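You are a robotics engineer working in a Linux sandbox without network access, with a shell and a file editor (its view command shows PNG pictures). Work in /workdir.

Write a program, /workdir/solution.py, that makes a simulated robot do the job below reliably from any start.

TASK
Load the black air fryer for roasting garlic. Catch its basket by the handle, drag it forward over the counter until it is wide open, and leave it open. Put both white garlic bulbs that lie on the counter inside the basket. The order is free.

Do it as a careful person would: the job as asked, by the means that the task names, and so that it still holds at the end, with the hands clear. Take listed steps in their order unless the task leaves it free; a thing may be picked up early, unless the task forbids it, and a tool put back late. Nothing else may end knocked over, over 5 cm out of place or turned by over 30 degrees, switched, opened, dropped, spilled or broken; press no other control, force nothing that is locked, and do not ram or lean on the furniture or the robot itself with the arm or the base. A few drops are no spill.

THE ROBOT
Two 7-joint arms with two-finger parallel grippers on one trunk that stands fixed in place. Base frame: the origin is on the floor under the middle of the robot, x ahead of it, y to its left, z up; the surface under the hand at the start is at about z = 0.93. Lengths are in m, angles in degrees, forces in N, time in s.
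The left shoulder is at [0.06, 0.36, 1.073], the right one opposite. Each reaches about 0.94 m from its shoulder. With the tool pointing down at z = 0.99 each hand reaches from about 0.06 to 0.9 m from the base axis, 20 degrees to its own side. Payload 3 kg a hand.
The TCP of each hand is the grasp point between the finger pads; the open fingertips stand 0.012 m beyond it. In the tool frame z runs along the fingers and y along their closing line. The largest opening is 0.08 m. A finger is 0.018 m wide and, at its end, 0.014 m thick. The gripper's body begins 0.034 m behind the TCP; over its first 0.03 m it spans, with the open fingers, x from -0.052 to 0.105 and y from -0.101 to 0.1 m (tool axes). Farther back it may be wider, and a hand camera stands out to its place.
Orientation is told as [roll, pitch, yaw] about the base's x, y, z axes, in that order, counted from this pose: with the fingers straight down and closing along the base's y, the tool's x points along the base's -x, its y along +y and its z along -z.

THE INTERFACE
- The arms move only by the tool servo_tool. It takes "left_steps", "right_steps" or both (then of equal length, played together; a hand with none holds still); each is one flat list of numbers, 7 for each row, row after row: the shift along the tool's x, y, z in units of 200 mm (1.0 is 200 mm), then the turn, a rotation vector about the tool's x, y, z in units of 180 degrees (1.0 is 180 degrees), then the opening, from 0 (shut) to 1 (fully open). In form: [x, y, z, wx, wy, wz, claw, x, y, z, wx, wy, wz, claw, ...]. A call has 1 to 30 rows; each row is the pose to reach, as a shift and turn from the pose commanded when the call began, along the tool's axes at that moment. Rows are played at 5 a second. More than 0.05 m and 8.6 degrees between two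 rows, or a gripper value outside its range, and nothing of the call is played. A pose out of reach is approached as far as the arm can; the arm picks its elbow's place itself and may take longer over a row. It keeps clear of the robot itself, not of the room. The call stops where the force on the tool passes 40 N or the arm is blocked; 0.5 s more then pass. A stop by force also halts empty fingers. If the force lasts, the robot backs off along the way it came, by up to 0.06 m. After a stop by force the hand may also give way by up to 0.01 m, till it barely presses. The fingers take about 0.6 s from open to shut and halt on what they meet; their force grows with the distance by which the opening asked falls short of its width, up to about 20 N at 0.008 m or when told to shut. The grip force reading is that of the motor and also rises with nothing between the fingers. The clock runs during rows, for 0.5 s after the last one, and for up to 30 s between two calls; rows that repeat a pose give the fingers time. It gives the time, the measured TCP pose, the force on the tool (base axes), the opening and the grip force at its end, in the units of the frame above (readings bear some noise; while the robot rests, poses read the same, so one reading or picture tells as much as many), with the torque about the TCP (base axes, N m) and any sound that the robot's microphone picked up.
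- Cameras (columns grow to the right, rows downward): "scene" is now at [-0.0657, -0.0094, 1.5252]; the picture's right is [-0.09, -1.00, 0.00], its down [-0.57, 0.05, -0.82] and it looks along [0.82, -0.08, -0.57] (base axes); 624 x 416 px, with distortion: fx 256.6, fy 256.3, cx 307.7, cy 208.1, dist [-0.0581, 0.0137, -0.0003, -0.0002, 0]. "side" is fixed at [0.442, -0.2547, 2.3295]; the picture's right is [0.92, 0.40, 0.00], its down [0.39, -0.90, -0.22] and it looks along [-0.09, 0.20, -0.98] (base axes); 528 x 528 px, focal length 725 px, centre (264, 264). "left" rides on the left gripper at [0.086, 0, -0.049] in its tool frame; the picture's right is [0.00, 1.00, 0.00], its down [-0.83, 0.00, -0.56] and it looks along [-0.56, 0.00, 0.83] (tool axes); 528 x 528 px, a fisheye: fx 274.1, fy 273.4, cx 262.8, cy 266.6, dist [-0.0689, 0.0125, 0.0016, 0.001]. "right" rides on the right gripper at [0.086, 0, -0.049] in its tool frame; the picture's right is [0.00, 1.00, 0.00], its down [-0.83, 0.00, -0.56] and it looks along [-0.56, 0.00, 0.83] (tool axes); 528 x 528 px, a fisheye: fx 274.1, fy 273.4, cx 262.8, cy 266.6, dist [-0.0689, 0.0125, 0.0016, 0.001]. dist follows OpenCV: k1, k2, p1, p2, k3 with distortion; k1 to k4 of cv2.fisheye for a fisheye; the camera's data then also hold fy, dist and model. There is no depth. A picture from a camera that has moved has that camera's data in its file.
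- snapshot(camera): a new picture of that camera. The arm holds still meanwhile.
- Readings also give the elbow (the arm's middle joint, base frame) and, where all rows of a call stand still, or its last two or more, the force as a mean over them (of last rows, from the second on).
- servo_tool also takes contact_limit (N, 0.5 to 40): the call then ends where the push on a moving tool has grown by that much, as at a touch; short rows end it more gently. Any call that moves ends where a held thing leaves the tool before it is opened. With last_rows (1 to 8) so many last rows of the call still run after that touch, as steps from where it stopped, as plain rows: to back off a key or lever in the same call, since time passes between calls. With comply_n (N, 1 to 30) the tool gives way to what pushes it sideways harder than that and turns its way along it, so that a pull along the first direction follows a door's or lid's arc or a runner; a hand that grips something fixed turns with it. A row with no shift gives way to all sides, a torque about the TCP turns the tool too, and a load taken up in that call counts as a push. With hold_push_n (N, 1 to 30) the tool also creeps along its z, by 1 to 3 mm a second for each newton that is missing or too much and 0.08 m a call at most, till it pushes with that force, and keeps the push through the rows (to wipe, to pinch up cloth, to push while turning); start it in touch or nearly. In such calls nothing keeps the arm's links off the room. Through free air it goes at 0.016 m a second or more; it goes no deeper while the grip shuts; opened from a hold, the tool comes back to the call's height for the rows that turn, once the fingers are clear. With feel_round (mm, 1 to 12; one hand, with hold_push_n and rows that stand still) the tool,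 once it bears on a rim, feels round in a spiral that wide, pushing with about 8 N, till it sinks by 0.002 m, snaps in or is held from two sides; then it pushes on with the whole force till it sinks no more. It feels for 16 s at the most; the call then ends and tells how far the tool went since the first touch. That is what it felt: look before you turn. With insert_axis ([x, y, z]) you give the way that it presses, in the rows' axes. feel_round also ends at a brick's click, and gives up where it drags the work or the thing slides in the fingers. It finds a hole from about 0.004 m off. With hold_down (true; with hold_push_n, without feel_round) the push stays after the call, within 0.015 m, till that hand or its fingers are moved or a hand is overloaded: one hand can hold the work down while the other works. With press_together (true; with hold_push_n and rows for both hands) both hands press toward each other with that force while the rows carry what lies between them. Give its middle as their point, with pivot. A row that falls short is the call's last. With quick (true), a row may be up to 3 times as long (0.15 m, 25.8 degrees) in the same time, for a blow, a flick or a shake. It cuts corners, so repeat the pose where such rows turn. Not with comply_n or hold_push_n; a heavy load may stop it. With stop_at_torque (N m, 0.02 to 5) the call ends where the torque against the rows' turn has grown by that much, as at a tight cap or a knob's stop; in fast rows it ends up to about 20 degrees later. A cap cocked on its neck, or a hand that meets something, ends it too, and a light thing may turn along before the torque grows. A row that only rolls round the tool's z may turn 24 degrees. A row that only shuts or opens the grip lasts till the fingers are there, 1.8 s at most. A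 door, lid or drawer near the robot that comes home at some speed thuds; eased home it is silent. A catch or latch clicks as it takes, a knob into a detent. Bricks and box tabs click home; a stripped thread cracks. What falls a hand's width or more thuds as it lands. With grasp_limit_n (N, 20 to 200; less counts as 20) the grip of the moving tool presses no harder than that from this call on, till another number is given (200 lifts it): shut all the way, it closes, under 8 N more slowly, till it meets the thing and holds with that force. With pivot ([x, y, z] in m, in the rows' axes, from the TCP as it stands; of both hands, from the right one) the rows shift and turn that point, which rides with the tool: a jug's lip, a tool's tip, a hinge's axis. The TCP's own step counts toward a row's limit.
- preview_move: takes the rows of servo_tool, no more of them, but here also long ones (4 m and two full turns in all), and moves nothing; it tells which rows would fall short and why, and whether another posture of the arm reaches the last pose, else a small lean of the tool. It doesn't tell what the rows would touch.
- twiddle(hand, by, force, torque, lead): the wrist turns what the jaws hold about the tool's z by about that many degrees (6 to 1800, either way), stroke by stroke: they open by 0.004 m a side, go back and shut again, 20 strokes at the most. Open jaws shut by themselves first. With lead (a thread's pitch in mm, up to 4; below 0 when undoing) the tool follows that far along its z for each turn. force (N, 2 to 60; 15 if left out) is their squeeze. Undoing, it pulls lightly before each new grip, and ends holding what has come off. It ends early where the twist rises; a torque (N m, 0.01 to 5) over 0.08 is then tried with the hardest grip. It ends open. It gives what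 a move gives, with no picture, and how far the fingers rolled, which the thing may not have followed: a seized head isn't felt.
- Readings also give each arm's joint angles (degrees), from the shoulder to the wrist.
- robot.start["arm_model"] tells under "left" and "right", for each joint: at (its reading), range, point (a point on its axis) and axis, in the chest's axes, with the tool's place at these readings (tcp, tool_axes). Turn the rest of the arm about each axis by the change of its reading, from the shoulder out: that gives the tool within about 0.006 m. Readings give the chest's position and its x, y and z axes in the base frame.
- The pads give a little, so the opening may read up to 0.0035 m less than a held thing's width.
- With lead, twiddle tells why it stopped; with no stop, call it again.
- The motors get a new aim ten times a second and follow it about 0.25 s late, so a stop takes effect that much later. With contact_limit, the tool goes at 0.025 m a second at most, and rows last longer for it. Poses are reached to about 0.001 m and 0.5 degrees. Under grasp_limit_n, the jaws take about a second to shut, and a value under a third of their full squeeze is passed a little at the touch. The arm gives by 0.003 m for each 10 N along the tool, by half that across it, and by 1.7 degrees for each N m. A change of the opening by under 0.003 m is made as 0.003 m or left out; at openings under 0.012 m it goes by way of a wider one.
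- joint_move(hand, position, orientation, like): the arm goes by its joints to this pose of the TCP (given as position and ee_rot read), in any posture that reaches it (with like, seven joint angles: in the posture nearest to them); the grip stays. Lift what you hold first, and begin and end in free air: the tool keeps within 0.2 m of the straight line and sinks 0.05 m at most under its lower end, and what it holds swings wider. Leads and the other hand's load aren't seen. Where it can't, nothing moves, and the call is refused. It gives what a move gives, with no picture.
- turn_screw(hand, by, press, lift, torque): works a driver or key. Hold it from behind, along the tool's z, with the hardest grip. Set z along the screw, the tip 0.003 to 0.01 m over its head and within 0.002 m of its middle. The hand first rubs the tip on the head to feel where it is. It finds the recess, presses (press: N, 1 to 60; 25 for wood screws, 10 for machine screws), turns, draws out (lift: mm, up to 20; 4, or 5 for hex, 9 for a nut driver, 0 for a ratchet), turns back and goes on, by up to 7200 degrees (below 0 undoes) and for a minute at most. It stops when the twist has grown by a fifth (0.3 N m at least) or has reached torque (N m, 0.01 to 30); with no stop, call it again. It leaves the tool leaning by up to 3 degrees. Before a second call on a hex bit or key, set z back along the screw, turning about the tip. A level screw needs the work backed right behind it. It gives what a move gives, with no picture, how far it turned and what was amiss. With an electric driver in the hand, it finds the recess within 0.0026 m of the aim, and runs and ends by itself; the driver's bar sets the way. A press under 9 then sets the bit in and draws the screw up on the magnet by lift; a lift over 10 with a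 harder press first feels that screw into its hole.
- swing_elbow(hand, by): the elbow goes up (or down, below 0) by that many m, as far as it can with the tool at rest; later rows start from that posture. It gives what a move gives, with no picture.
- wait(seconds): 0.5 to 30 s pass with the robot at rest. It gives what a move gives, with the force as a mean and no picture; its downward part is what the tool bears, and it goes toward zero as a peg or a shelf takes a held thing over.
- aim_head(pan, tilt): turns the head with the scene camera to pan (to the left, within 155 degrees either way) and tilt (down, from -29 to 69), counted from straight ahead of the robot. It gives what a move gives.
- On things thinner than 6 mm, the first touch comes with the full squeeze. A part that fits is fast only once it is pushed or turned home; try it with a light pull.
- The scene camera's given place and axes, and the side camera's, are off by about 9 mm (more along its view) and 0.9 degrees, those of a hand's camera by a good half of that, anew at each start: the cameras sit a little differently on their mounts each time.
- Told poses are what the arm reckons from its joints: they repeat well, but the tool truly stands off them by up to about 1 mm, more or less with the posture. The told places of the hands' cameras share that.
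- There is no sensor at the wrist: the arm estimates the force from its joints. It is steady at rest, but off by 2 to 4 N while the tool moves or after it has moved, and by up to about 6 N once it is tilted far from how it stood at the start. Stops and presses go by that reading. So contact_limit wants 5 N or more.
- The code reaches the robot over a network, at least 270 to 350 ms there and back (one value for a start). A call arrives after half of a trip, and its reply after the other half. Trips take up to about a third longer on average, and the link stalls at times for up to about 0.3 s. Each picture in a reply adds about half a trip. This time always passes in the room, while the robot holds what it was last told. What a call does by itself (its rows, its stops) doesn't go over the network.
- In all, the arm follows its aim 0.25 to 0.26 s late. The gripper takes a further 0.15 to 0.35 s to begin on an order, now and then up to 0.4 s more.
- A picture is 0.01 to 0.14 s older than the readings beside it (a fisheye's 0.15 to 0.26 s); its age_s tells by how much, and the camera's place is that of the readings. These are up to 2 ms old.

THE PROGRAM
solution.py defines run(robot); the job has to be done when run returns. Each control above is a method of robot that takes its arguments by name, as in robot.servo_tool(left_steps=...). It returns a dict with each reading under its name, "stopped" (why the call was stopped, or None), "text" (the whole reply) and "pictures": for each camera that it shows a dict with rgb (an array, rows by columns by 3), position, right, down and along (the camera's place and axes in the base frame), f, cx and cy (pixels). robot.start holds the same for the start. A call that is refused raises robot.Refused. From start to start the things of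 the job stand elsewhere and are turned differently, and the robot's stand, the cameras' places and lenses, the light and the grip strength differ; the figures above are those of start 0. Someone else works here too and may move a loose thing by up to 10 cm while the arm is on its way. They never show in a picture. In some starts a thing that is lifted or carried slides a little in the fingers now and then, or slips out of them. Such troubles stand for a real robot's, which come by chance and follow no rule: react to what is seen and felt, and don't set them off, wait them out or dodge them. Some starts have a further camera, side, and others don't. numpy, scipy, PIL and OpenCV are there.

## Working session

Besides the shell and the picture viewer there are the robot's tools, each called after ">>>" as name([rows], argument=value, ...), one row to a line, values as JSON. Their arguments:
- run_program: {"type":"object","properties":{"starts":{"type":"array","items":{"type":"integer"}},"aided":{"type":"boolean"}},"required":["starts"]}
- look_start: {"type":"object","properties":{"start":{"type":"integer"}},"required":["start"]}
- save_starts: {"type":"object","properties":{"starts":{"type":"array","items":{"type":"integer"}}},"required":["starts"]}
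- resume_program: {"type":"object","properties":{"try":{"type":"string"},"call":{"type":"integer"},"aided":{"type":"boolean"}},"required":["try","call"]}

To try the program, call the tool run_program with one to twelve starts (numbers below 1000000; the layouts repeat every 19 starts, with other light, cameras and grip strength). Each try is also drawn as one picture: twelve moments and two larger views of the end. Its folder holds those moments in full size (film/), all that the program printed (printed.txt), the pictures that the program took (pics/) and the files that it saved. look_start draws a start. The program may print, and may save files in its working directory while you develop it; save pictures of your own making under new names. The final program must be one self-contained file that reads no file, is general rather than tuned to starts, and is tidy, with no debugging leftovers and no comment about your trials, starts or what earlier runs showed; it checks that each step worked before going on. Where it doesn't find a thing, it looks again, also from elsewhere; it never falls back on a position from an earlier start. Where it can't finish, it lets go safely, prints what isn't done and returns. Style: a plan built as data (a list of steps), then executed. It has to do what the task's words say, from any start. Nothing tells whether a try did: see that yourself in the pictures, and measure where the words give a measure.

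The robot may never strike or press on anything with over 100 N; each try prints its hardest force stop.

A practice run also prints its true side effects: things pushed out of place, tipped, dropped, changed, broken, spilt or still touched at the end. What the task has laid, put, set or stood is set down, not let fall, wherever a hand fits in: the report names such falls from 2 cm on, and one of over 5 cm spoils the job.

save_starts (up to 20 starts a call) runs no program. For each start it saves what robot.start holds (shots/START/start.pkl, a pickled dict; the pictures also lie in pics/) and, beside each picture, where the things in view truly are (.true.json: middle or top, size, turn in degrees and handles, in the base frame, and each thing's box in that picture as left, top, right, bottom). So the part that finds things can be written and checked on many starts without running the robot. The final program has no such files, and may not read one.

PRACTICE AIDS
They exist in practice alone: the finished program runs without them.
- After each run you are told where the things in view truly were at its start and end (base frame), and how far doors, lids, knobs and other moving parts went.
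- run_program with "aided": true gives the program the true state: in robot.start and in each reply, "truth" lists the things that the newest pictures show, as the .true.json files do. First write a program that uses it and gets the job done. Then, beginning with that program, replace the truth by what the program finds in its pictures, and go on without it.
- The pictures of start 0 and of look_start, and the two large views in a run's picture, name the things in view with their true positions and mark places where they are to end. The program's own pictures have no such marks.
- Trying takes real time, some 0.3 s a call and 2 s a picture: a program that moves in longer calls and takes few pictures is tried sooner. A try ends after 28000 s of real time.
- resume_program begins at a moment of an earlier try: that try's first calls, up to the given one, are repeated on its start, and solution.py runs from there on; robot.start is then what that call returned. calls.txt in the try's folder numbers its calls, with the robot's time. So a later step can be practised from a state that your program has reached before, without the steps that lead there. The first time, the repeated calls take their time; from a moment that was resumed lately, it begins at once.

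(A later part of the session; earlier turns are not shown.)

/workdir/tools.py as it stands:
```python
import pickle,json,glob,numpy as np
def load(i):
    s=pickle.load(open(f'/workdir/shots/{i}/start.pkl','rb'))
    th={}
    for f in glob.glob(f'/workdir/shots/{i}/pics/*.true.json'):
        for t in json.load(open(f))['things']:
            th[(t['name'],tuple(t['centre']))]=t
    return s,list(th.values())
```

```bash
cd /workdir; cat > lib0.py <<'E'
import numpy as np, pickle, cv2
from scipy.spatial.transform import Rotation as Rot
R0=np.diag([-1.,1,-1])
def rot(r,p,y): return Rot.from_euler('xyz',[r,p,y],degrees=True).as_matrix()@R0
class B:
    def __init__(s,robot):
        s.r=robot; s.last=robot.start; s.grip={'left':1.,'right':1.}; s.n=0
    def pose(s,h): return np.array(s.last[h+'_position']), rot(*s.last[h+'_ee_rot'])
    def rows(s,h,p,R,g,step=0.03,ang=6):
        p0,Ra=s.pose(h)
        d=Ra.T@(np.array(p)-p0); w=Rot.from_matrix(Ra.T@R).as_rotvec(degrees=True)
        n=int(min(30,max(1,np.ceil(np.linalg.norm(d)/step),np.ceil(np.linalg.norm(w)/ang))))
        return [float(v) for i in range(1,n+1) for v in [*(d*i/n/0.2),*(w*i/n/180),g]]
    def go(s,h,p=None,R=None,g=None,step=0.03,hold=0,**k):
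        p0,Ra=s.pose(h)
        p=p0 if p is None else p; R=Ra if R is None else R
        if g is not None: s.grip[h]=g
        rows=s.rows(h,p,R,s.grip[h],step)
        rows+=rows[-7:]*hold
        s.last=s.r.servo_tool(**{h+'_steps':rows},**k)
        L=s.last
        print('go',h,np.round(p,3),'->',L[h+'_position'],L[h+'_ee_rot'],'F',L[h+'_force'],'gap',L[h+'_finger_gap'],L[h+'_gripper_force'],'q',L[h+'_joint angles'],'stop',L['stopped'],list(L.get('pictures',{})),L['time_s'])
        return L
    def snap(s,c,name):
        L=s.r.snapshot(camera=c)
        pickle.dump(L,open(f'{name}.pkl','wb'))
        return L
E
cat lib0.py > solution.py; cat >> solution.py <<'E'
def run(robot):
    b=B(robot)
    T=robot.start['truth']
    print(type(T), str(T)[:300])
    things=T if isinstance(T,list) else T['things']
    H=np.array([t for t in things if t['name']=='air fryer basket'][0]['handles'][0])
    b.go('right',[0.40,-0.40,1.25],rot(0,0,0))
    print(b.last['text'])
    b.go('left',[0.35,0.2,1.2],rot(0,0,0))
    b.go('left',H+[-0.16,0,0.12],rot(0,-45,0)); print(b.snap('left','a')['text'])
    b.go('left',H+[-0.10,0.10,0.05],rot(0,-55,-35)); b.snap('left','b')
    b.go('left',H+[-0.08,0,0.08],rot(0,-35,0)); b.snap('left','c')
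    b.go('left',H+[-0.03,0,0.04],rot(0,-35,0)); b.snap('left','d')
    b.go('left',H+[0,0,0.0],rot(0,-35,0),contact_limit=10); b.snap('left','e')
    b.go('left',g=0,hold=4); print(b.last['text'])
    for i in range(8):
        p,R=b.pose('left')
        L=b.go('left',p+[-0.025,0,0],R,step=0.01)
        print([t['now'] for t in L.get('truth',[]) if t['name']=='air fryer basket'])
        if L['stopped']: print(L['text']); break
    b.snap('scene','f')
    b.go('left',g=1,hold=3)
    p,R=b.pose('left')
    b.go('left',p+[-0.03,0,0.05]); b.snap('left','g')
    b.go('left',H+[-0.1,0,0.2],rot(0,0,0)); b.snap('left','h')
    b.go('left',H+[-0.05,0,0.2],rot(0,-15,0)); b.snap('left','i')
    b.go('left',H+[-0.1,0.1,0.2],rot(0,0,-60)); b.snap('left','j')
    b.go('left',[0.35,0.4,1.25],rot(0,0,0)); b.snap('scene','k'); b.snap('side','l')
E
```

```text
(no output)
```

>>> run_program(starts=[0], aided=true)

```text
start 0: the program ran to its end; ended at 49 s after 34 calls; force stops 0; side effects: none; picture: runs/002_start0/film.png
truly, at the start (base frame, m): air fryer basket middle [0.617, 0.05, 1.018], slid to 0.0 (shut 0.0, open 0.195); garlic bulb middle [0.38, 0.289, 0.957], turned 109.0 degrees; garlic bulb middle [0.396, -0.314, 0.957], turned -4.0 degrees; air fryer temperature dial middle [0.548, 0.095, 1.16], turned to 0.0 degrees (shut 0.0, open 270.0); rice cooker lid middle [0.633, -0.33, 1.145], turned -90.0 degrees; microwave time dial middle [0.453, 0.342, 1.087], turned to -0.0 degrees (shut 0.0, open 330.0); air fryer timer dial middle [0.548, 0.005, 1.16], turned to 0.0 degrees (shut 0.0, open 270.0); rice cooker middle [0.633, -0.33, 1.025], turned -90.0 degrees; rice cooker heat dial middle [0.503, -0.33, 0.982], turned to 210.0 degrees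 (shut 210.0, open 0.0); microwave start button middle [0.462, 0.319, 0.979], slid to -0.0 (shut 0.0, open 0.002); microwave stop button middle [0.462, 0.363, 0.979], slid to -0.0 (shut 0.0, open 0.002); rice cooker plug middle [0.888, -0.18, 1.13], turned -90.0 degrees; rice cooker cord middle [0.826, -0.216, 0.972]; empanada middle [0.385, -0.45, 0.941], turned 90.0 degrees; microwave door middle [0.478, 0.586, 1.081], turned to 0.0 degrees (shut 0.0, open 100.0); air fryer cord middle [0.852, 0.229, 1.021]
truly, at the end (base frame, m): air fryer basket middle [0.422, 0.05, 1.018], slid to 0.195 (shut 0.0, open 0.195); garlic bulb middle [0.38, 0.289, 0.957], turned 109.0 degrees; air fryer basket inside top [0.5, 0.05, 0.962], turned -90.0 degrees; garlic bulb middle [0.396, -0.314, 0.957], turned -4.0 degrees; microwave time dial middle [0.453, 0.342, 1.087], turned to -0.0 degrees (shut 0.0, open 330.0); rice cooker lid middle [0.633, -0.33, 1.145], turned -90.0 degrees; microwave door middle [0.478, 0.586, 1.081], turned to 0.0 degrees (shut 0.0, open 100.0); rice cooker heat dial middle [0.503, -0.33, 0.982], turned to 210.0 degrees (shut 210.0, open 0.0); microwave stop button middle [0.462, 0.363, 0.979], slid to -0.0 (shut 0.0, open 0.002); microwave start button middle [0.462, 0.319, 0.979], slid to -0.0 (shut 0.0, open 0.002); empanada middle [0.385, -0.45, 0.941], turned 90.0 degrees; rice cooker middle [0.633, -0.33, 1.025], turned -90.0 degrees; air fryer temperature dial middle [0.548, 0.095, 1.16], turned to 0.0 degrees (shut 0.0, open 270.0); bread roll middle [0.33, 0.63, 0.953]; air fryer timer dial middle [0.548, 0.005, 1.16], turned to 0.0 degrees (shut 0.0, open 270.0); microwave turntable middle [0.658, 0.577, 0.978], turned to 0.0 degrees (shut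 0.0, open 90.0)
truly, parts that move: air fryer basket slides from 0 (shut) to 195 (open) mm: 0 at the start, 0 to 195 on the way, 195 at the end; air fryer temperature dial turns from 0 (shut) to 270 (open) degrees: 0 at the start, 0 to 0 on the way, 0 at the end; microwave time dial turns from 0 (shut) to 330 (open) degrees: -0 at the start, -0 to -0 on the way, -0 at the end; air fryer timer dial turns from 0 (shut) to 270 (open) degrees: 0 at the start, 0 to 0 on the way, 0 at the end; rice cooker heat dial turns from 210 (shut) to 0 (open) degrees: 210 at the start, 210 to 210 on the way, 210 at the end; microwave start button slides from 0 (shut) to 2 (open) mm: -0 at the start, -0 to -0 on the way, -0 at the end; microwave stop button slides from 0 (shut) to 2 (open) mm: -0 at the start, -0 to -0 on the way, -0 at the end; microwave door turns from 0 (shut) to 100 (open) degrees: 0 at the start, 0 to 0 on the way, 0 at the end
.466 0.05  1.036] -> [0.4663, 0.0497, 1.0363] [-0.1, -34.9, 0.0] F [1.6, -2.5, 1.3] gap 0.0358 20.0 q [24.1, -12.0, 14.7, 145.0, -45.9, 25.6, 77.5] stop None [] 21.7
[0.0248]
go left [0.441 0.05  1.036] -> [0.4415, 0.0497, 1.0361] [-0.1, -34.9, 0.0] F [1.8, -2.2, 1.5] gap 0.0358 19.7 q [25.4, -15.5, 15.7, 148.2, -44.5, 26.3, 78.4] stop None [] 23.1
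[0.0497]
go left [0.416 0.05  1.036] -> [0.417, 0.0499, 1.036] [0.0, -34.9, 0.0] F [2.3, -1.1, 0.4] gap 0.0358 19.7 q [26.9, -18.9, 16.7, 151.2, -42.7, 27.2, 79.1] stop None [] 24.5
[0.0743]
go left [0.392 0.05  1.036] -> [0.391, 0.0496, 1.0363] [0.0, -34.9, 0.0] F [1.6, -0.2, 0.7] gap 0.0358 20.2 q [30.9, -22.2, 15.8, 154.0, -41.7, 28.9, 80.6] stop None [] 26.0
[0.1001]
go left [0.366 0.05  1.036] -> [0.3658, 0.0497, 1.0363] [0.0, -34.9, 0.0] F [1.9, -0.6, 1.3] gap 0.0358 20.5 q [33.2, -25.6, 16.9, 156.6, -39.4, 30.4, 81.3] stop None [] 27.4
[0.1253]
go left [0.341 0.05  1.036] -> [0.3415, 0.0499, 1.0364] [0.0, -34.9, 0.0] F [2.2, -0.8, 0.7] gap 0.0358 19.9 q [35.6, -28.9, 18.1, 158.8, -36.8, 32.2, 81.9] stop None [] 28.8
[0.1496]
go left [0.316 0.05  1.036] -> [0.3165, 0.0499, 1.0364] [0.0, -34.8, 0.0] F [2.4, 0.9, 2.0] gap 0.0358 19.9 q [38.4, -32.1, 19.3, 160.9, -34.1, 34.3, 82.6] stop None [] 30.2
[0.1747]
go left [0.292 0.05  1.036] -> [0.296, 0.0499, 1.0362] [0.0, -34.9, 0.0] F [17.4, -3.1, 1.2] gap 0.0358 20.0 q [40.8, -34.7, 20.6, 162.4, -31.8, 36.2, 83.4] stop None [] 31.6
[0.195]
go left [0.296 0.05  1.036] -> [0.2959, 0.0499, 1.0361] [0.0, -34.9, 0.0] F [1.9, 1.3, 1.2] gap 0.0794 0.1 q [40.7, -34.6, 20.6, 162.3, -31.8, 36.2, 83.4] stop None [] 35.0
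go left [0.266 0.05  1.086] -> [0.2611, 0.0502, 1.0869] [0.0, -34.9, -0.1] F [1.5, 1.4, 0.7] gap 0.0794 0.1 q [47.8, -43.0, 20.0, 160.1, -24.2, 47.7, 78.8] stop None [] 36.2
go left [0.392 0.05  1.236] -> [0.3921, 0.0505, 1.2362] [-0.2, 0.0, 0.0] F [-0.9, -0.1, 0.3] gap 0.0794 0.1 q [48.1, -19.0, -4.3, 114.6, -1.2, 84.2, 44.1] stop None [] 38.9
go left [0.442 0.05  1.236] -> [0.4424, 0.0487, 1.2354] [0.2, -14.6, 0.0] F [0.3, 1.5, 1.0] gap 0.0794 0.1 q [47.8, -19.0, -4.3, 117.8, -12.3, 70.9, 46.6] stop None [] 40.8
go left [0.392 0.15  1.236] -> [0.3917, 0.1505, 1.2363] [0.1, -0.2, -59.9] F [1.2, -1.2, 2.7] gap 0.0794 0.0 q [56.8, -31.8, -18.1, 123.7, -9.5, 86.6, -18.1] stop None [] 44.5
go left [0.35 0.4  1.25] -> [0.3497, 0.4002, 1.2501] [0.3, -0.3, 0.3] F [-0.5, -1.4, 0.5] gap 0.0794 0.1 q [29.7, -52.4, -21.3, 132.3, -17.2, 97.5, 14.2] stop None [] 47.8
```

```bash
cd /workdir; ls runs/002_start0 runs/002_start0/*/; head -c 6000 runs/002_start0/printed.txt; cat runs/002_start0/calls.txt | cut -c1-200 | head -8
```

```text
runs/002_start0:
a.pkl
b.pkl
c.pkl
calls.txt
d.pkl
e.pkl
f.pkl
film
film.png
g.pkl
h.pkl
i.pkl
j.pkl
k.pkl
l.pkl
pics
printed.txt
solution.py

runs/002_start0/film/:
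00_0s.png
01_7s.png
02_12s.png
03_17s.png
04_23s.png
05_29s.png
06_29s.png
07_32s.png
08_39s.png
09_44s.png
10_48s.png
11_49s.png

runs/002_start0/pics/:
000_left.json
000_left.png
000_right.json
000_right.png
000_scene.json
000_scene.png
000_side.json
000_side.png
005_left.json
005_left.png
007_left.json
007_left.png
010_left.json
010_left.png
012_left.json
012_left.png
015_left.json
015_left.png
027_scene.json
027_scene.png
030_left.json
030_left.png
033_left.json
033_left.png
035_left.json
035_left.png
038_left.json
038_left.png
040_scene.json
040_scene.png
041_side.json
041_side.png
<class 'list'> [{'name': 'air fryer basket', 'centre': [0.617, 0.05, 1.018], 'handles': [[0.492, 0.05, 1.036]], 'moves': 'slides', 'axis': [-1.0, 0.0, 0.0], 'now': 0.0, 'shut_open': [0.0, 0.195]}, {'name': 'garlic bulb', 'centre': [0.38, 0.289, 0.957], 'size': [0.054, 0.054, 0.054], 'yaw': 109.0, 'tilt': 0, 'foot_
go right [ 0.4  -0.4   1.25] -> [0.3994, -0.4002, 1.2496] [0.1, -0.1, 0.0] F [0.0, 0.9, 3.3] gap 0.08 0.0 q [3.6, -38.5, -7.1, 127.9, -4.3, 90.4, -2.0] stop None [] 2.5
time_s: 2.5
left_position: [0.4508, 0.1799, 1.1815]
left_ee_rot: [0.0, 0.0, 0.0]
left_force: [-1.3, 0.5, 0.6]
left_wrist_torque: [0.03, -0.12, 0.07]
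left_finger_gap: 0.08
left_gripper_force: 0.0
left_joint angles: [18.7, -23.6, 5.1, 126.7, 2.1, 76.9, 22.9]
left_elbow: [0.009, 0.3699, 1.3949]
right_position: [0.3994, -0.4002, 1.2496]
right_ee_rot: [0.1, -0.1, 0.0]
right_force: [0.0, 0.9, 3.3]
right_wrist_torque: [-0.02, 0.0, 0.05]
right_finger_gap: 0.08
right_gripper_force: 0.0
right_joint angles: [3.6, -38.5, -7.1, 127.9, -4.3, 90.4, -2.0]
right_elbow: [-0.0721, -0.3791, 1.3711]
right joints allow a turn about the tool's z of: [200.0, -280.0]
chest position: [0.0003, -0.0, 1.073]
chest axes: [[1.0, 0.0, -0.0002], [0.0, 1.0, -0.0001], [0.0002, 0.0001, 1.0]]
head pan, tilt: [-5.4, 34.6]
go left [0.35 0.2  1.2 ] -> [0.3497, 0.1994, 1.1997] [0.0, -0.1, 0.0] F [-0.2, -0.6, 1.6] gap 0.08 0.1 q [20.3, -41.9, 6.2, 137.5, 4.2, 84.1, 24.5] stop None [] 4.1
go left [0.332 0.05  1.156] -> [0.3321, 0.0508, 1.1565] [-0.2, -44.9, 0.3] F [0.4, 2.0, 1.8] gap 0.08 0.1 q [14.8, -52.0, 40.4, 155.0, -4.4, 38.0, 54.3] stop None [] 6.5
taken
go left [0.392 0.15  1.086] -> [0.3909, 0.1497, 1.0859] [0.4, -54.8, -35.8] F [0.4, 1.8, 0.9] gap 0.08 0.1 q [20.5, -36.7, -7.9, 173.4, -59.2, -16.7, 41.3] stop None [] 9.3
go left [0.412 0.05  1.116] -> [0.4136, 0.05, 1.1168] [-0.2, -34.9, 0.8] F [-1.2, 0.6, 0.9] gap 0.08 0.0 q [32.8, -26.4, 13.0, 146.5, -31.2, 38.2, 67.6] stop None [] 12.1
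go left [0.462 0.05  1.076] -> [0.4628, 0.0498, 1.0754] [-0.1, -35.3, -0.4] F [0.4, 1.8, 1.0] gap 0.08 0.2 q [27.0, -16.6, 12.9, 144.3, -38.9, 29.4, 70.4] stop None [] 14.1
go left [0.492 0.05  1.036] -> [0.4911, 0.0498, 1.0363] [-0.1, -34.9, 0.0] F [0.9, 0.6, 1.3] gap 0.08 0.1 q [23.0, -8.7, 13.7, 141.7, -47.0, 25.1, 76.4] stop None [] 17.4
go left [0.491 0.05  1.036] -> [0.4911, 0.0498, 1.0362] [-0.1, -34.8, 0.0] F [0.8, 0.0, 1.4] gap 0.0358 19.8 q [23.0, -8.6, 13.7, 141.7, -46.8, 25.1, 76.3] stop None [] 20.3
time_s: 20.3
left_position: [0.4911, 0.0498, 1.0362]
left_ee_rot: [-0.1, -34.8, 0.0]
left_force: [0.8, 0.0, 1.4]
left_mean force: [0.71, 0.17, 1.19]
left_wrist_torque: [-0.24, 0.38, -0.04]
left_finger_gap: 0.0358
left_gripper_force: 19.8
left_joint angles: [23.0, -8.6, 13.7, 141.7, -46.8, 25.1, 76.3]
left_elbow: [0.0821, 0.3299, 1.3971]
right_position: [0.3999, -0.4002, 1.2498]
right_ee_rot: [0.0, 0.0, 0.0]
right_force: [0.2, -0.5, 1.8]
right_mean force: [0.21, -0.45, 1.88]
right_wrist_torque: [0.11, 0.03, 0.03]
right_finger_gap: 0.08
right_gripper_force: 0.1
right_joint angles: [3.6, -38.4, -7.0, 127.8, -4.3, 90.4, -1.9]
right_elbow: [-0.071, -0.3779, 1.3721]
left joints allow a turn about the tool's z of: [290.0, -40.0]
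chest position: [0.0001, -0.0001, 1.073]
chest axes: [[1.0, 0.0, 0.0], [0.0, 1.0, 0.0], [0.0, 0.0, 1.0]]
head pan, tilt: [-5.4, 34.6]
go left [0.466 0.05  1.036] -> [0.4663, 0.0497, 1.0363] [-0.1, -34.9, 0.0] F [1.6, -2.5, 1.3] gap 0.0358 20.0 q [24.1, -12.0, 14.7, 145.0, -45.9, 25.6, 77.5] stop None [] 21.7
[0.0248]
go left [0.441 0.05  1.036] -> [0.4415, 0.0497, 1.0361] [-0.1, -34.9, 0.0] F [1.8, -2.2, 1.5] gap 0.0358 19.7 q [25.4, -15.5, 15.7, 148.2, -44.5, 26.3, 78.4] stop None [] 23.1
[0.0497]
go left [0.416 0.05  1.036] -> [0.417, 0.0499, 1.036] [0.0, -34.9, 0.0] F [2.3, -1.1, 0.4] gap 0.0358 19.7 q [26.9, -18.9, 16.7, 151.2, -42.7, 27.2, 79.1] stop None [] 24.5
[0.0743]
go left [0.392 0.05  1.036] -> [0.391, 0.0496, 1.0363] [0.0, -34.9, 0.0] F [1.6, -0.2, 0.7] gap 0.0358 20.2 q [30.9, -22.2, 15.8, 154.0, -41.7, 28.9, 80.6] stop None [] 26.0
[0.1001]
go left [0.366 0.05  1.036] -> [0.3658, 0.0497, 1.0363] [0.0, -34.9, 0.0] F [1.9, -0.6, 1.3] gap 0.0358 20.5 q [33.2, -25.6, 16.9, 156.6, -39.4, 30.4, 81.3] stop None [] 27.4
[0.1253]
go left [0.341 0.05  1.036] -> [0.3415, 0.0499, 1.0364] [0.0, -34.9, 0.0] F [2.2, -0.8, 0.7] gap 0.0358 19.9 q [35.6, -28.9, 18.1, 158.8, -36.8, 32.2, 81.9] stop None [] 28.8
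[0.1496]
go left [0.316 0.05  1.036] -> [0.3165, 0.0499, 1.0364] [0.0, -34.8, 0.0] F [2.4, 0.9, 2.0] gap 0.0358 19.9 q [38.4, -32.1, 19.3, 160.9, -34.1, 34.3, 82.6] stop None [] 30.2
[0.1747]
go left [0.292 0.05  1.036] -> [0.296, 0.0499, 1.0362] [0.0, -34.9, 0.0] F [17.4, -3.1, 1.2] gap 0.0358 20.0 q [40.8, -34.7, 20.6, 162.4, -31.8, 36.2, 83.4] stop None [] 31.6
[0.195]
go left [0.296 0.05  1.036] -> [0.2959, 0.0499, 1.0361] [0.0, -34.9, 0.0] F [1.9, 1.3, 1.2] gap 0.0794 0.1 q [40.7, -34.6, 20.6, 162.3, -31.8, 36.2, 83.4] stop None [] 35.0
go left [0.266 0.05  1.086] -> [0.2611, 0.0502, 1.0869] [0.0, -34.9, -0.1] F [1.5, 1.4, 0.7] gap 0.0794 0.1 q [47.8, -43.0, 20.0, 160.1, -24.2, 47.7, 78.8] stop None [] 36.2
go left [0.392 0.05  1.236] -> [0.3921, 0.0505, 1.2362] [-0.2, 0.0, 0.0] F [-0.9, -0.1, 0.3] gap 0.0794 0.1 q [48.1, -19.0, -4.3, 114.6, -1.2, 84.2, 44.1] stop None [] 38.9
go left [0.442 0.05  1.236] -> [0.4424, 0.0487, 1.2354] [0.2, -14.6, 0.0] F [0.3, 1.5, 1.0] gap 0.0794 0.1 q [47.8, -19.0, -4.3, 117.8, -12.3, 70.9, 46.6] stop None [] 40.8
go left [0.392 0.15  1.236] -> [0.3917, 0.1505, 1.2363] [0.1, -0.2, -59.9] F [1.2, -1.2, 2.7] gap 0.0794 0.0 q [56.8, -31.8, -18.1, 123.7, -9.5, 86.6, -18.1] stop None [] 44.5
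go left [0.35 0.4  1.25] -> [0.3497, 0.4002, 1.2501] [0.3, -0.3, 0.3] F [-0.5, -1.4, 0.5] gap 0.0794 0.1 q [29.7, -52.4, -21.3, 132.3, -17.2, 97.5, 14.2] stop None [] 47.8
1 2.5 s servo_tool
2 4.1 s servo_tool
3 6.5 s servo_tool
4 6.9 s snapshot
5 9.3 s servo_tool
6 9.7 s snapshot
7 12.1 s servo_tool
8 12.4 s snapshot
```

View /workdir/runs/002_start0/film.png

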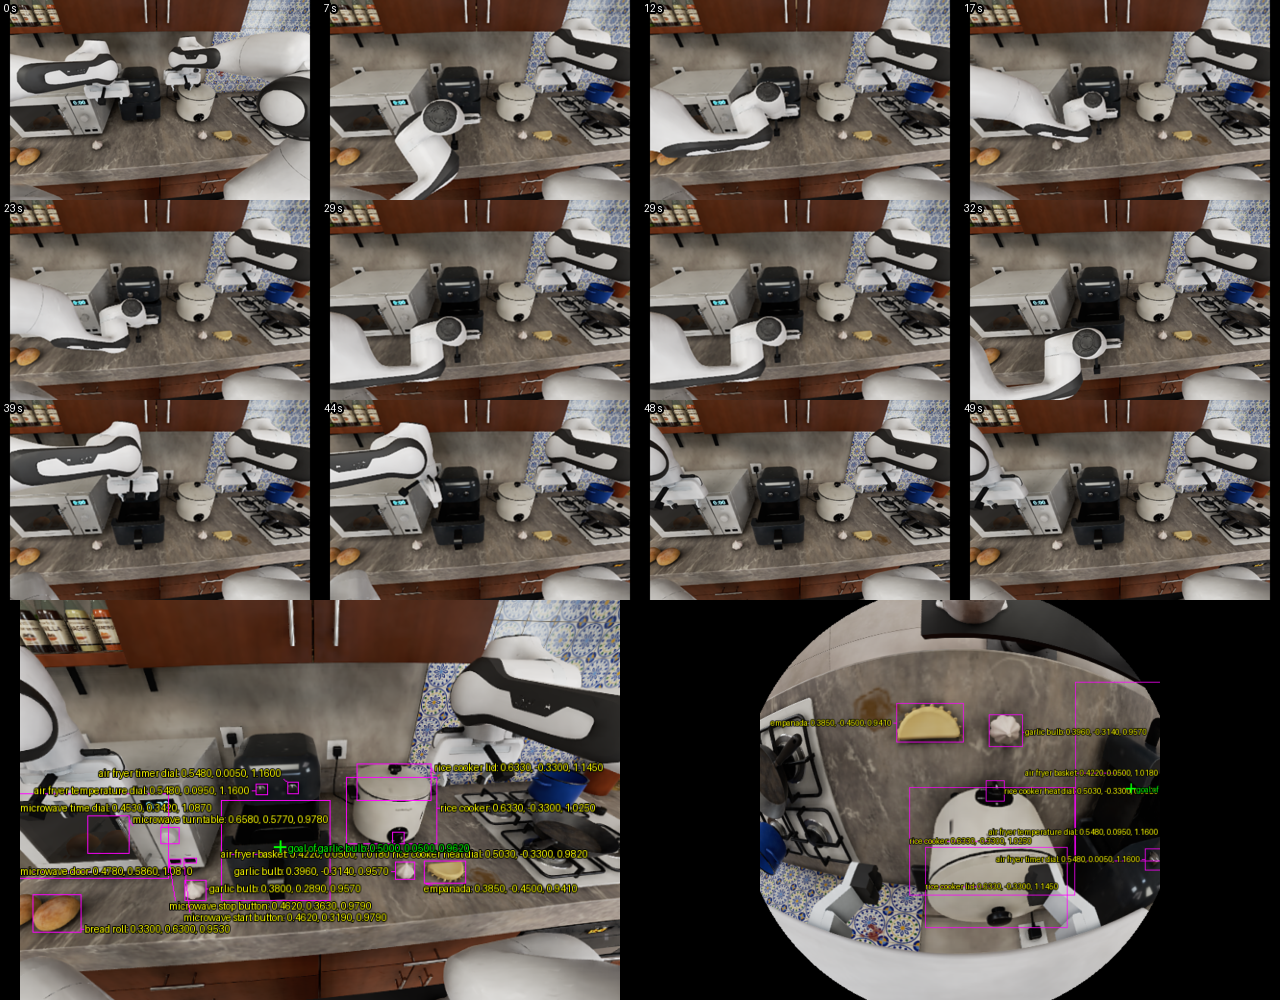

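```bash
cd /workdir; cat >> tools.py <<'E'
import cv2
def gam(im,g=0.5): return (255*(im/255.)**g).astype(np.uint8)
def pic(path):
    p=json.load(open(path.replace('.png','.json')))
    p={k:(np.array(v) if isinstance(v,list) else v) for k,v in p.items()}
    p['rgb']=cv2.imread(path)[:,:,::-1].copy()
    return p
def grid(ims,n,out,size=None):
    if size: ims=[cv2.resize(i,size,interpolation=cv2.INTER_AREA) for i in ims]
    ims=list(ims)+[np.zeros_like(ims[0])]*((-len(ims))%n)
    cv2.imwrite(out,np.vstack([np.hstack(ims[i:i+n]) for i in range(0,len(ims),n)])[:,:,::-1])
E
python3 -c "
from tools import *
fs=sorted(glob.glob('runs/002_start0/pics/0*_left.png'))[1:]
grid([gam(pic(f)['rgb'],0.6) for f in fs],3,'v/a.png')
L=pickle.load(open('runs/002_start0/i.pkl','rb'))
print(L.keys())
for t in L['truth']:
    if 'fryer' in t['name']: print(t)
"
```

```text
dict_keys(['stopped', 'text', 'taken', 'truth', 'pictures'])
{'name': 'air fryer basket', 'centre': [0.422, 0.05, 1.018], 'handles': [[0.297, 0.05, 1.036]], 'moves': 'slides', 'axis': [-1.0, 0.0, 0.0], 'now': 0.195, 'shut_open': [0.0, 0.195]}
{'name': 'air fryer basket inside', 'top': [0.5, 0.05, 0.962], 'size': [0.216, 0.217], 'yaw': -90.0}
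{'name': 'air fryer timer dial', 'centre': [0.548, 0.005, 1.16], 'handles': [[0.547, 0.005, 1.16]], 'moves': 'turns', 'axis': [1.0, 0.0, 0.0], 'pivot': [0.555, 0.005, 1.16], 'now': 0.0, 'shut_open': [0.0, 270.0]}
{'name': 'air fryer temperature dial', 'centre': [0.548, 0.095, 1.16], 'handles': [[0.547, 0.095, 1.16]], 'moves': 'turns', 'axis': [1.0, 0.0, 0.0], 'pivot': [0.555, 0.095, 1.16], 'now': 0.0, 'shut_open': [0.0, 270.0]}
```

View /workdir/v/a.png

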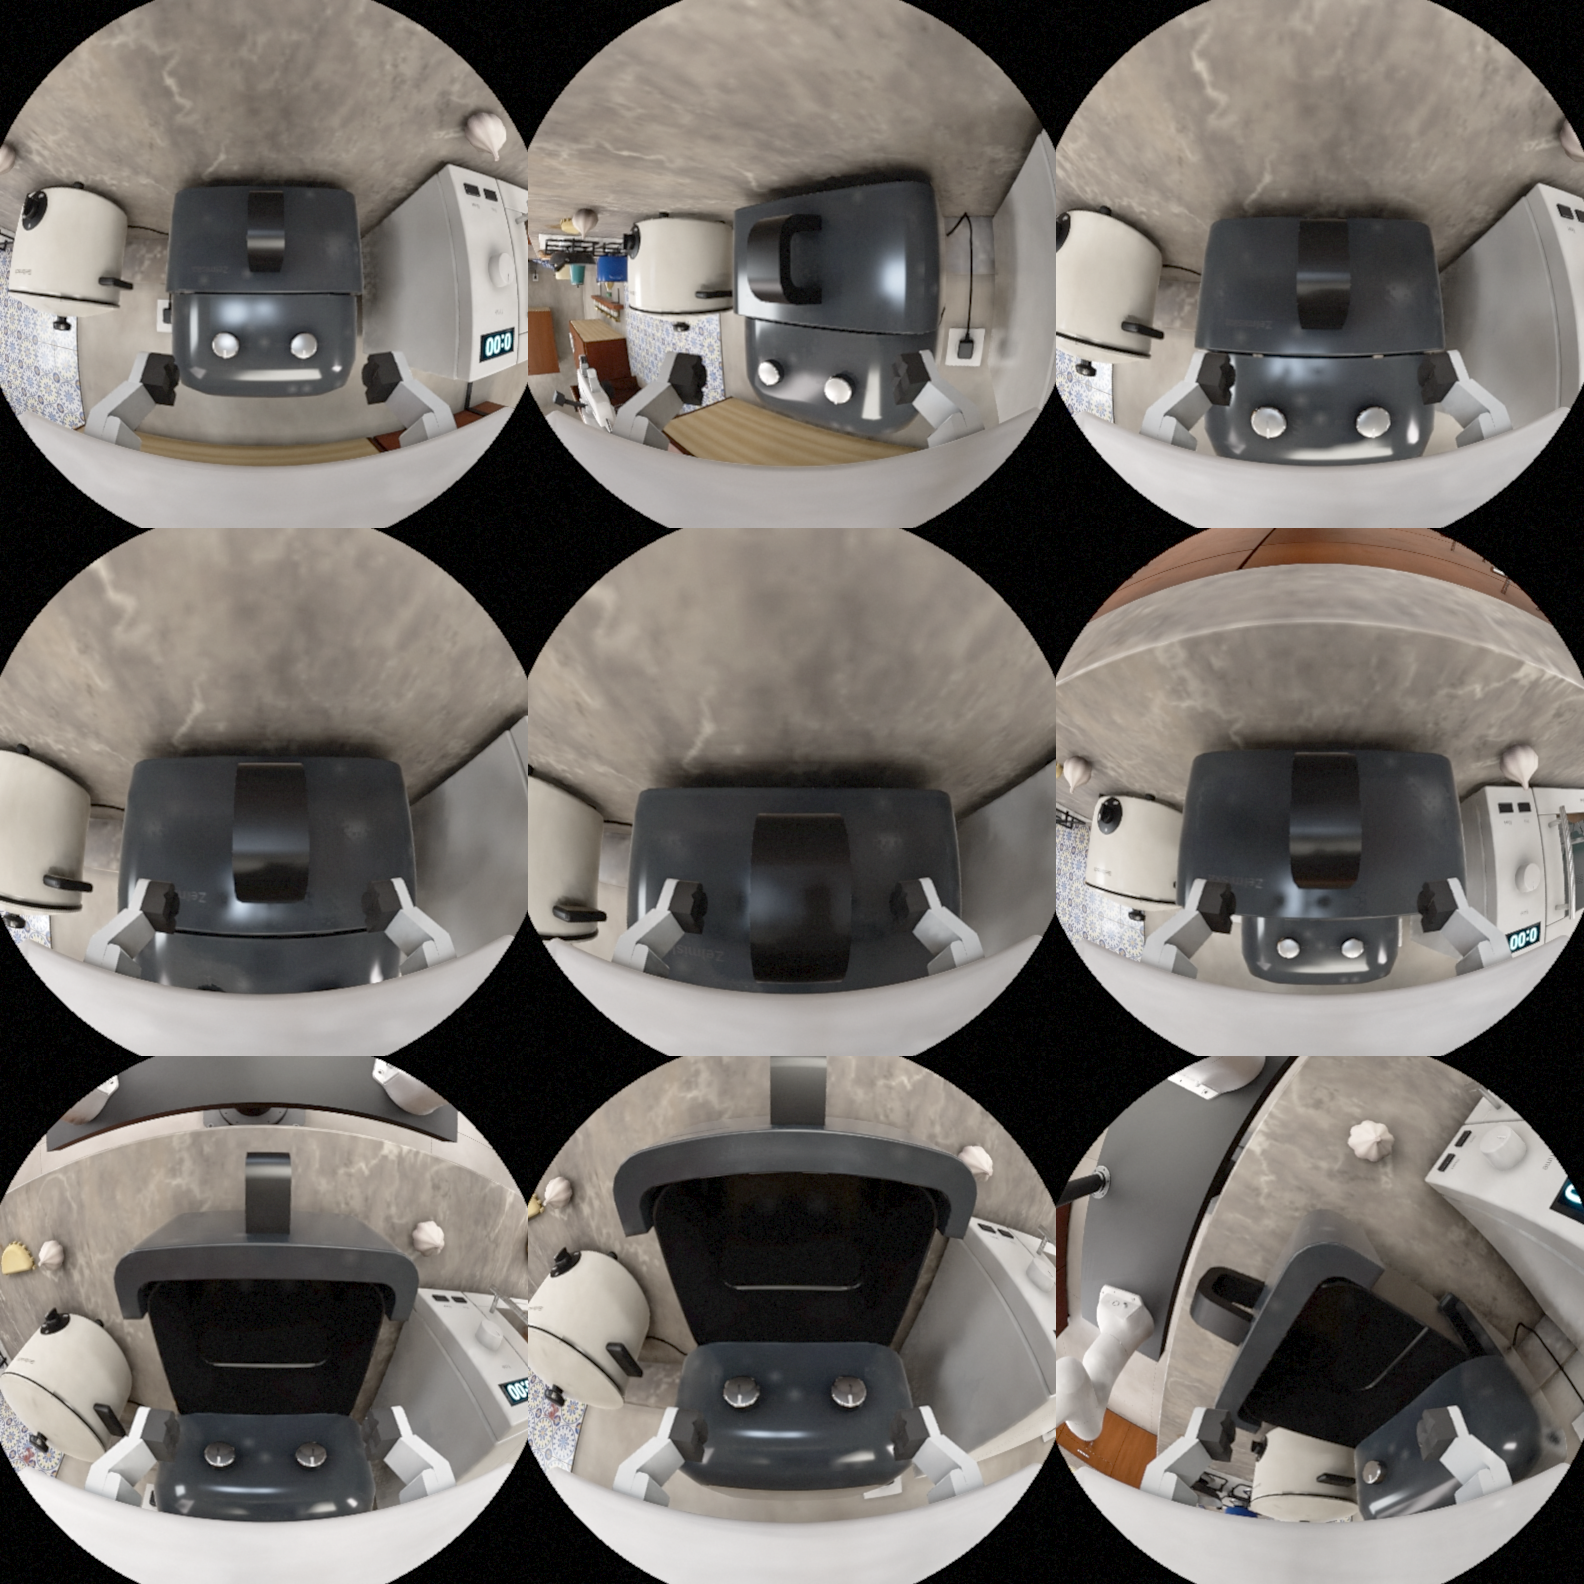

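```bash
cd /workdir; cat lib0.py > solution.py; cat >> solution.py <<'E'
def run(robot):
    b=B(robot)
    b.go('right',[0.36,-0.40,1.25],rot(0,0,0))
    b.go('left',[0.36,0.10,1.15],rot(0,0,0))
    b.go('right',[0.36,-0.20,1.25],rot(0,-25,45))
    b.go('right',[0.36,-0.10,1.24],rot(0,-50,90))
    for k,y in enumerate([0,-45,-90,-135,-180]):
        b.go('left',[0.36,0.10,1.15],rot(0,0,y)); b.snap('right',f'h{k}')
    b.go('left',g=0.5,hold=3); b.snap('right','h5')
    b.go('left',[0.36,0.10,1.15],rot(0,0,-90)); b.snap('right','h6')
    b.go('left',[0.36,0.10,1.15],rot(0,0,0),g=1)
    b.go('left',[0.36,0.10,1.15],rot(0,0,90)); b.snap('right','h7')
    b.go('left',[0.36,0.10,1.15],rot(0,0,0))
    b.go('left',[0.36,0.08,1.20],rot(-75,0,0)); b.snap('right','h8')
E
```

```text
(no output)
```

>>> run_program(starts=[3], aided=true)

```text
start 3: the program ran to its end; ended at 48 s after 24 calls; force stops 0; side effects: none; picture: runs/003_start3/film.png
truly, at the start (base frame, m): air fryer basket middle [0.717, 0.05, 1.018], slid to 0.0 (shut 0.0, open 0.195); garlic bulb middle [0.397, -0.076, 0.957], turned -103.0 degrees; garlic bulb middle [0.393, -0.244, 0.957], turned 62.0 degrees; rice cooker lid middle [0.733, -0.33, 1.145], turned -90.0 degrees; air fryer temperature dial middle [0.648, 0.095, 1.16], turned to 0.0 degrees (shut 0.0, open 270.0); microwave time dial middle [0.553, 0.342, 1.087], turned to -0.0 degrees (shut 0.0, open 330.0); rice cooker heat dial middle [0.603, -0.33, 0.982], turned to 210.0 degrees (shut 210.0, open 0.0); rice cooker middle [0.733, -0.33, 1.025], turned -90.0 degrees; air fryer timer dial middle [0.648, 0.005, 1.16], turned to 0.0 degrees (shut 0.0, open 270.0); microwave start button middle [0.562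, 0.319, 0.979], slid to -0.0 (shut 0.0, open 0.002); microwave stop button middle [0.562, 0.363, 0.979], slid to -0.0 (shut 0.0, open 0.002); rice cooker plug middle [0.988, -0.18, 1.13], turned -90.0 degrees; rice cooker cord middle [0.926, -0.216, 0.972]; microwave door middle [0.578, 0.586, 1.081], turned to 0.0 degrees (shut 0.0, open 100.0); empanada middle [0.445, -0.627, 0.941], turned 90.0 degrees
truly, at the end (base frame, m): air fryer basket middle [0.717, 0.05, 1.018], slid to 0.0 (shut 0.0, open 0.195); garlic bulb middle [0.397, -0.076, 0.957], turned -103.0 degrees; garlic bulb middle [0.393, -0.244, 0.957], turned 62.0 degrees; air fryer temperature dial middle [0.648, 0.095, 1.16], turned to 0.0 degrees (shut 0.0, open 270.0); air fryer timer dial middle [0.648, 0.005, 1.16], turned to 0.0 degrees (shut 0.0, open 270.0); microwave time dial middle [0.553, 0.342, 1.087], turned to -0.0 degrees (shut 0.0, open 330.0); microwave start button middle [0.562, 0.319, 0.979], slid to -0.0 (shut 0.0, open 0.002); microwave stop button middle [0.562, 0.363, 0.979], slid to -0.0 (shut 0.0, open 0.002); rice cooker heat dial middle [0.603, -0.33, 0.982], turned to 210.0 degrees (shut 210.0, open 0.0)
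truly, parts that move: air fryer basket slides from 0 (shut) to 195 (open) mm: 0 at the start, 0 to 0 on the way, 0 at the end; air fryer temperature dial turns from 0 (shut) to 270 (open) degrees: 0 at the start, 0 to 0 on the way, 0 at the end; microwave time dial turns from 0 (shut) to 330 (open) degrees: -0 at the start, -0 to -0 on the way, -0 at the end; rice cooker heat dial turns from 210 (shut) to 0 (open) degrees: 210 at the start, 210 to 210 on the way, 210 at the end; air fryer timer dial turns from 0 (shut) to 270 (open) degrees: 0 at the start, 0 to 0 on the way, 0 at the end; microwave start button slides from 0 (shut) to 2 (open) mm: -0 at the start, -0 to -0 on the way, -0 at the end; microwave stop button slides from 0 (shut) to 2 (open) mm: -0 at the start, -0 to -0 on the way, -0 at the end; microwave door turns from 0 (shut) to 100 (open) degrees: 0 at the start, 0 to 0 on the way, 0 at the end
> [0.3609, -0.3988, 1.2498] [0.0, 0.0, 0.0] F [0.7, 0.3, 0.0] gap 0.08 0.0 q [-0.2, -45.0, -4.5, 131.9, -3.1, 93.0, -3.5] stop None [] 3.3
go left [0.36 0.1  1.15] -> [0.3599, 0.0997, 1.1497] [0.0, -0.1, 0.1] F [1.5, 0.1, 1.3] gap 0.08 0.1 q [16.1, -31.5, 20.7, 135.9, 11.0, 74.2, 31.0] stop None [] 5.5
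go right [ 0.36 -0.2   1.25] -> [0.3598, -0.2006, 1.2502] [-0.1, -24.7, 45.0] F [1.1, -0.6, -1.0] gap 0.08 0.1 q [22.1, -54.2, 1.1, 144.6, 10.7, 66.8, -24.3] stop None [] 8.2
go right [ 0.36 -0.1   1.24] -> [0.3595, -0.1009, 1.2408] [-0.3, -50.3, 90.2] F [1.4, 1.1, -1.0] gap 0.08 0.0 q [53.0, -48.7, -20.5, 147.6, 31.3, 51.4, -69.0] stop None [] 11.6
go left [0.36 0.1  1.15] -> [0.3599, 0.0999, 1.1499] [0.0, 0.0, 0.0] F [1.4, -0.4, 0.9] gap 0.08 0.1 q [16.1, -31.6, 20.6, 135.9, 11.1, 74.3, 30.9] stop None [] 12.6
go left [0.36 0.1  1.15] -> [0.3599, 0.0997, 1.1498] [-0.1, 0.0, -45.1] F [0.2, -0.4, 2.1] gap 0.08 0.1 q [25.2, -30.1, 13.1, 136.0, 6.9, 73.6, -10.4] stop None [] 15.5
go left [0.36 0.1  1.15] -> [0.3604, 0.1001, 1.1502] [0.0, 0.0, -90.0] F [0.7, 0.0, 1.8] gap 0.08 0.1 q [33.9, -29.4, 5.8, 136.0, 3.0, 73.3, -51.9] stop None [] 18.4
go left [0.36 0.1  1.15] -> [0.3602, 0.1, 1.1502] [0.0, 0.0, -134.9] F [1.3, -0.9, 0.4] gap 0.08 0.1 q [42.4, -29.3, -1.2, 136.1, -0.7, 73.2, -93.4] stop None [] 21.2
go left [0.36 0.1  1.15] -> [0.3596, 0.0998, 1.1501] [0.0, 0.2, 179.7] F [1.8, 0.3, 1.6] gap 0.08 0.0 q [51.0, -29.8, -8.4, 136.2, -4.4, 73.2, -135.4] stop None [] 24.2
go left [0.36 0.1  1.15] -> [0.3597, 0.0999, 1.15] [0.0, 0.2, 179.9] F [1.8, 0.4, 1.5] gap 0.0401 0.1 q [50.9, -29.7, -8.4, 136.2, -4.4, 73.2, -135.2] stop None [] 26.6
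go left [0.36 0.1  1.15] -> [0.36, 0.1, 1.1499] [-0.1, 0.0, -89.6] F [0.2, -0.5, 0.7] gap 0.0401 0.1 q [33.3, -29.4, 6.4, 136.0, 3.3, 73.4, -51.7] stop None [] 31.1
go left [0.36 0.1  1.15] -> [0.3603, 0.1004, 1.1501] [-0.1, 0.1, -0.2] F [0.8, 0.3, 1.1] gap 0.08 0.1 q [15.7, -31.6, 20.9, 135.8, 11.3, 74.4, 30.4] stop None [] 35.4
go left [0.36 0.1  1.15] -> [0.3596, 0.0999, 1.1495] [0.1, 0.0, 90.2] F [1.2, -0.4, 1.4] gap 0.08 0.0 q [-3.4, -37.3, 35.8, 135.2, 21.3, 77.5, 111.8] stop None [] 39.4
go left [0.36 0.1  1.15] -> [0.3598, 0.1003, 1.1501] [0.0, 0.0, -0.4] F [1.3, -1.1, 0.7] gap 0.08 0.0 q [16.4, -31.6, 20.4, 135.9, 10.9, 74.3, 30.5] stop None [] 43.9
go left [0.36 0.08 1.2 ] -> [0.3603, 0.0797, 1.1999] [-74.9, -0.1, 0.2] F [2.0, -0.1, 0.2] gap 0.08 0.0 q [38.4, -43.3, -12.1, 156.4, 79.0, 53.8, -18.3] stop None [] 47.3
```

```bash
cd /workdir; cat >> tools.py <<'E'
def project(p,P):
    P=np.asarray(P,float); d=P-p['position']
    x,y,z=d@p['right'],d@p['down'],d@p['along']
    k=p.get('dist'); fy=p.get('fy',p['f'])
    if p.get('model')=='fisheye':
        r=np.hypot(x,y)+1e-12; t=np.arctan2(r,z); t2=t*t
        s=t*(1+t2*(k[0]+t2*(k[1]+t2*(k[2]+t2*k[3]))))/r
        a,b=x*s,y*s
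    else:
        a,b=x/z,y/z
        if k is not None:
            r2=a*a+b*b; s=1+r2*(k[0]+r2*(k[1]+r2*k[4]))
            a,b=a*s+2*k[2]*a*b+k[3]*(r2+2*a*a), b*s+k[2]*(r2+2*b*b)+2*k[3]*a*b
    return np.stack([p['cx']+p['f']*a,p['cy']+fy*b],-1)
def plane(p,o,ex,ey,xs,ys):
    P=np.array(o,float)+np.array(xs)[None,:,None]*np.array(ex,float)+np.array(ys)[:,None,None]*np.array(ey,float)
    uv=project(p,P).astype(np.float32)
    return cv2.remap(p['rgb'],uv[...,0],uv[...,1],cv2.INTER_CUBIC)
def ruled(im,xs,ys,step=0.02):
    im=im.copy(); o=im.copy()
    for v in np.arange(np.ceil(min(xs)/step),np.floor(max(xs)/step)+1)*step:
        c=int(np.argmin(abs(xs-v))); cv2.line(o,(c,0),(c,im.shape[0]),(0,255,0),1); 
    for v in np.arange(np.ceil(min(ys)/step),np.floor(max(ys)/step)+1)*step:
        c=int(np.argmin(abs(ys-v))); cv2.line(o,(0,c),(im.shape[1],c),(0,255,0),1)
    im=cv2.addWeighted(im,0.7,o,0.3,0)
    for v in np.arange(np.ceil(min(xs)/step),np.floor(max(xs)/step)+1)*step:
        c=int(np.argmin(abs(xs-v))); cv2.putText(im,'%d'%round(v*1000),(c-10,12),0,0.35,(255,255,0),1)
    for v in np.arange(np.ceil(min(ys)/step),np.floor(max(ys)/step)+1)*step:
        c=int(np.argmin(abs(ys-v))); cv2.putText(im,'%d'%round(v*1000),(0,c+4),0,0.35,(255,255,0),1)
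    return im
E
python3 -c "
from tools import *
ims=[]
for k in [0,2,4,6,7,8]:
    p=pickle.load(open(f'runs/003_start3/h{k}.pkl','rb'))['pictures']['right']
    xs=np.arange(0.13,-0.13,-0.0005); ys=np.arange(0.22,-0.04,-0.0005)
    o=[0.36,0.1,1.15] if k<8 else [0.36,0.13,1.12]
    ims.append(ruled(plane(p,o,[1,0,0],[0,0,1],xs,ys),xs,ys))
print(p['position'])
grid(ims,3,'v/a.png')
"
```

```text
[ 0.3599 -0.1944  1.2049]
```

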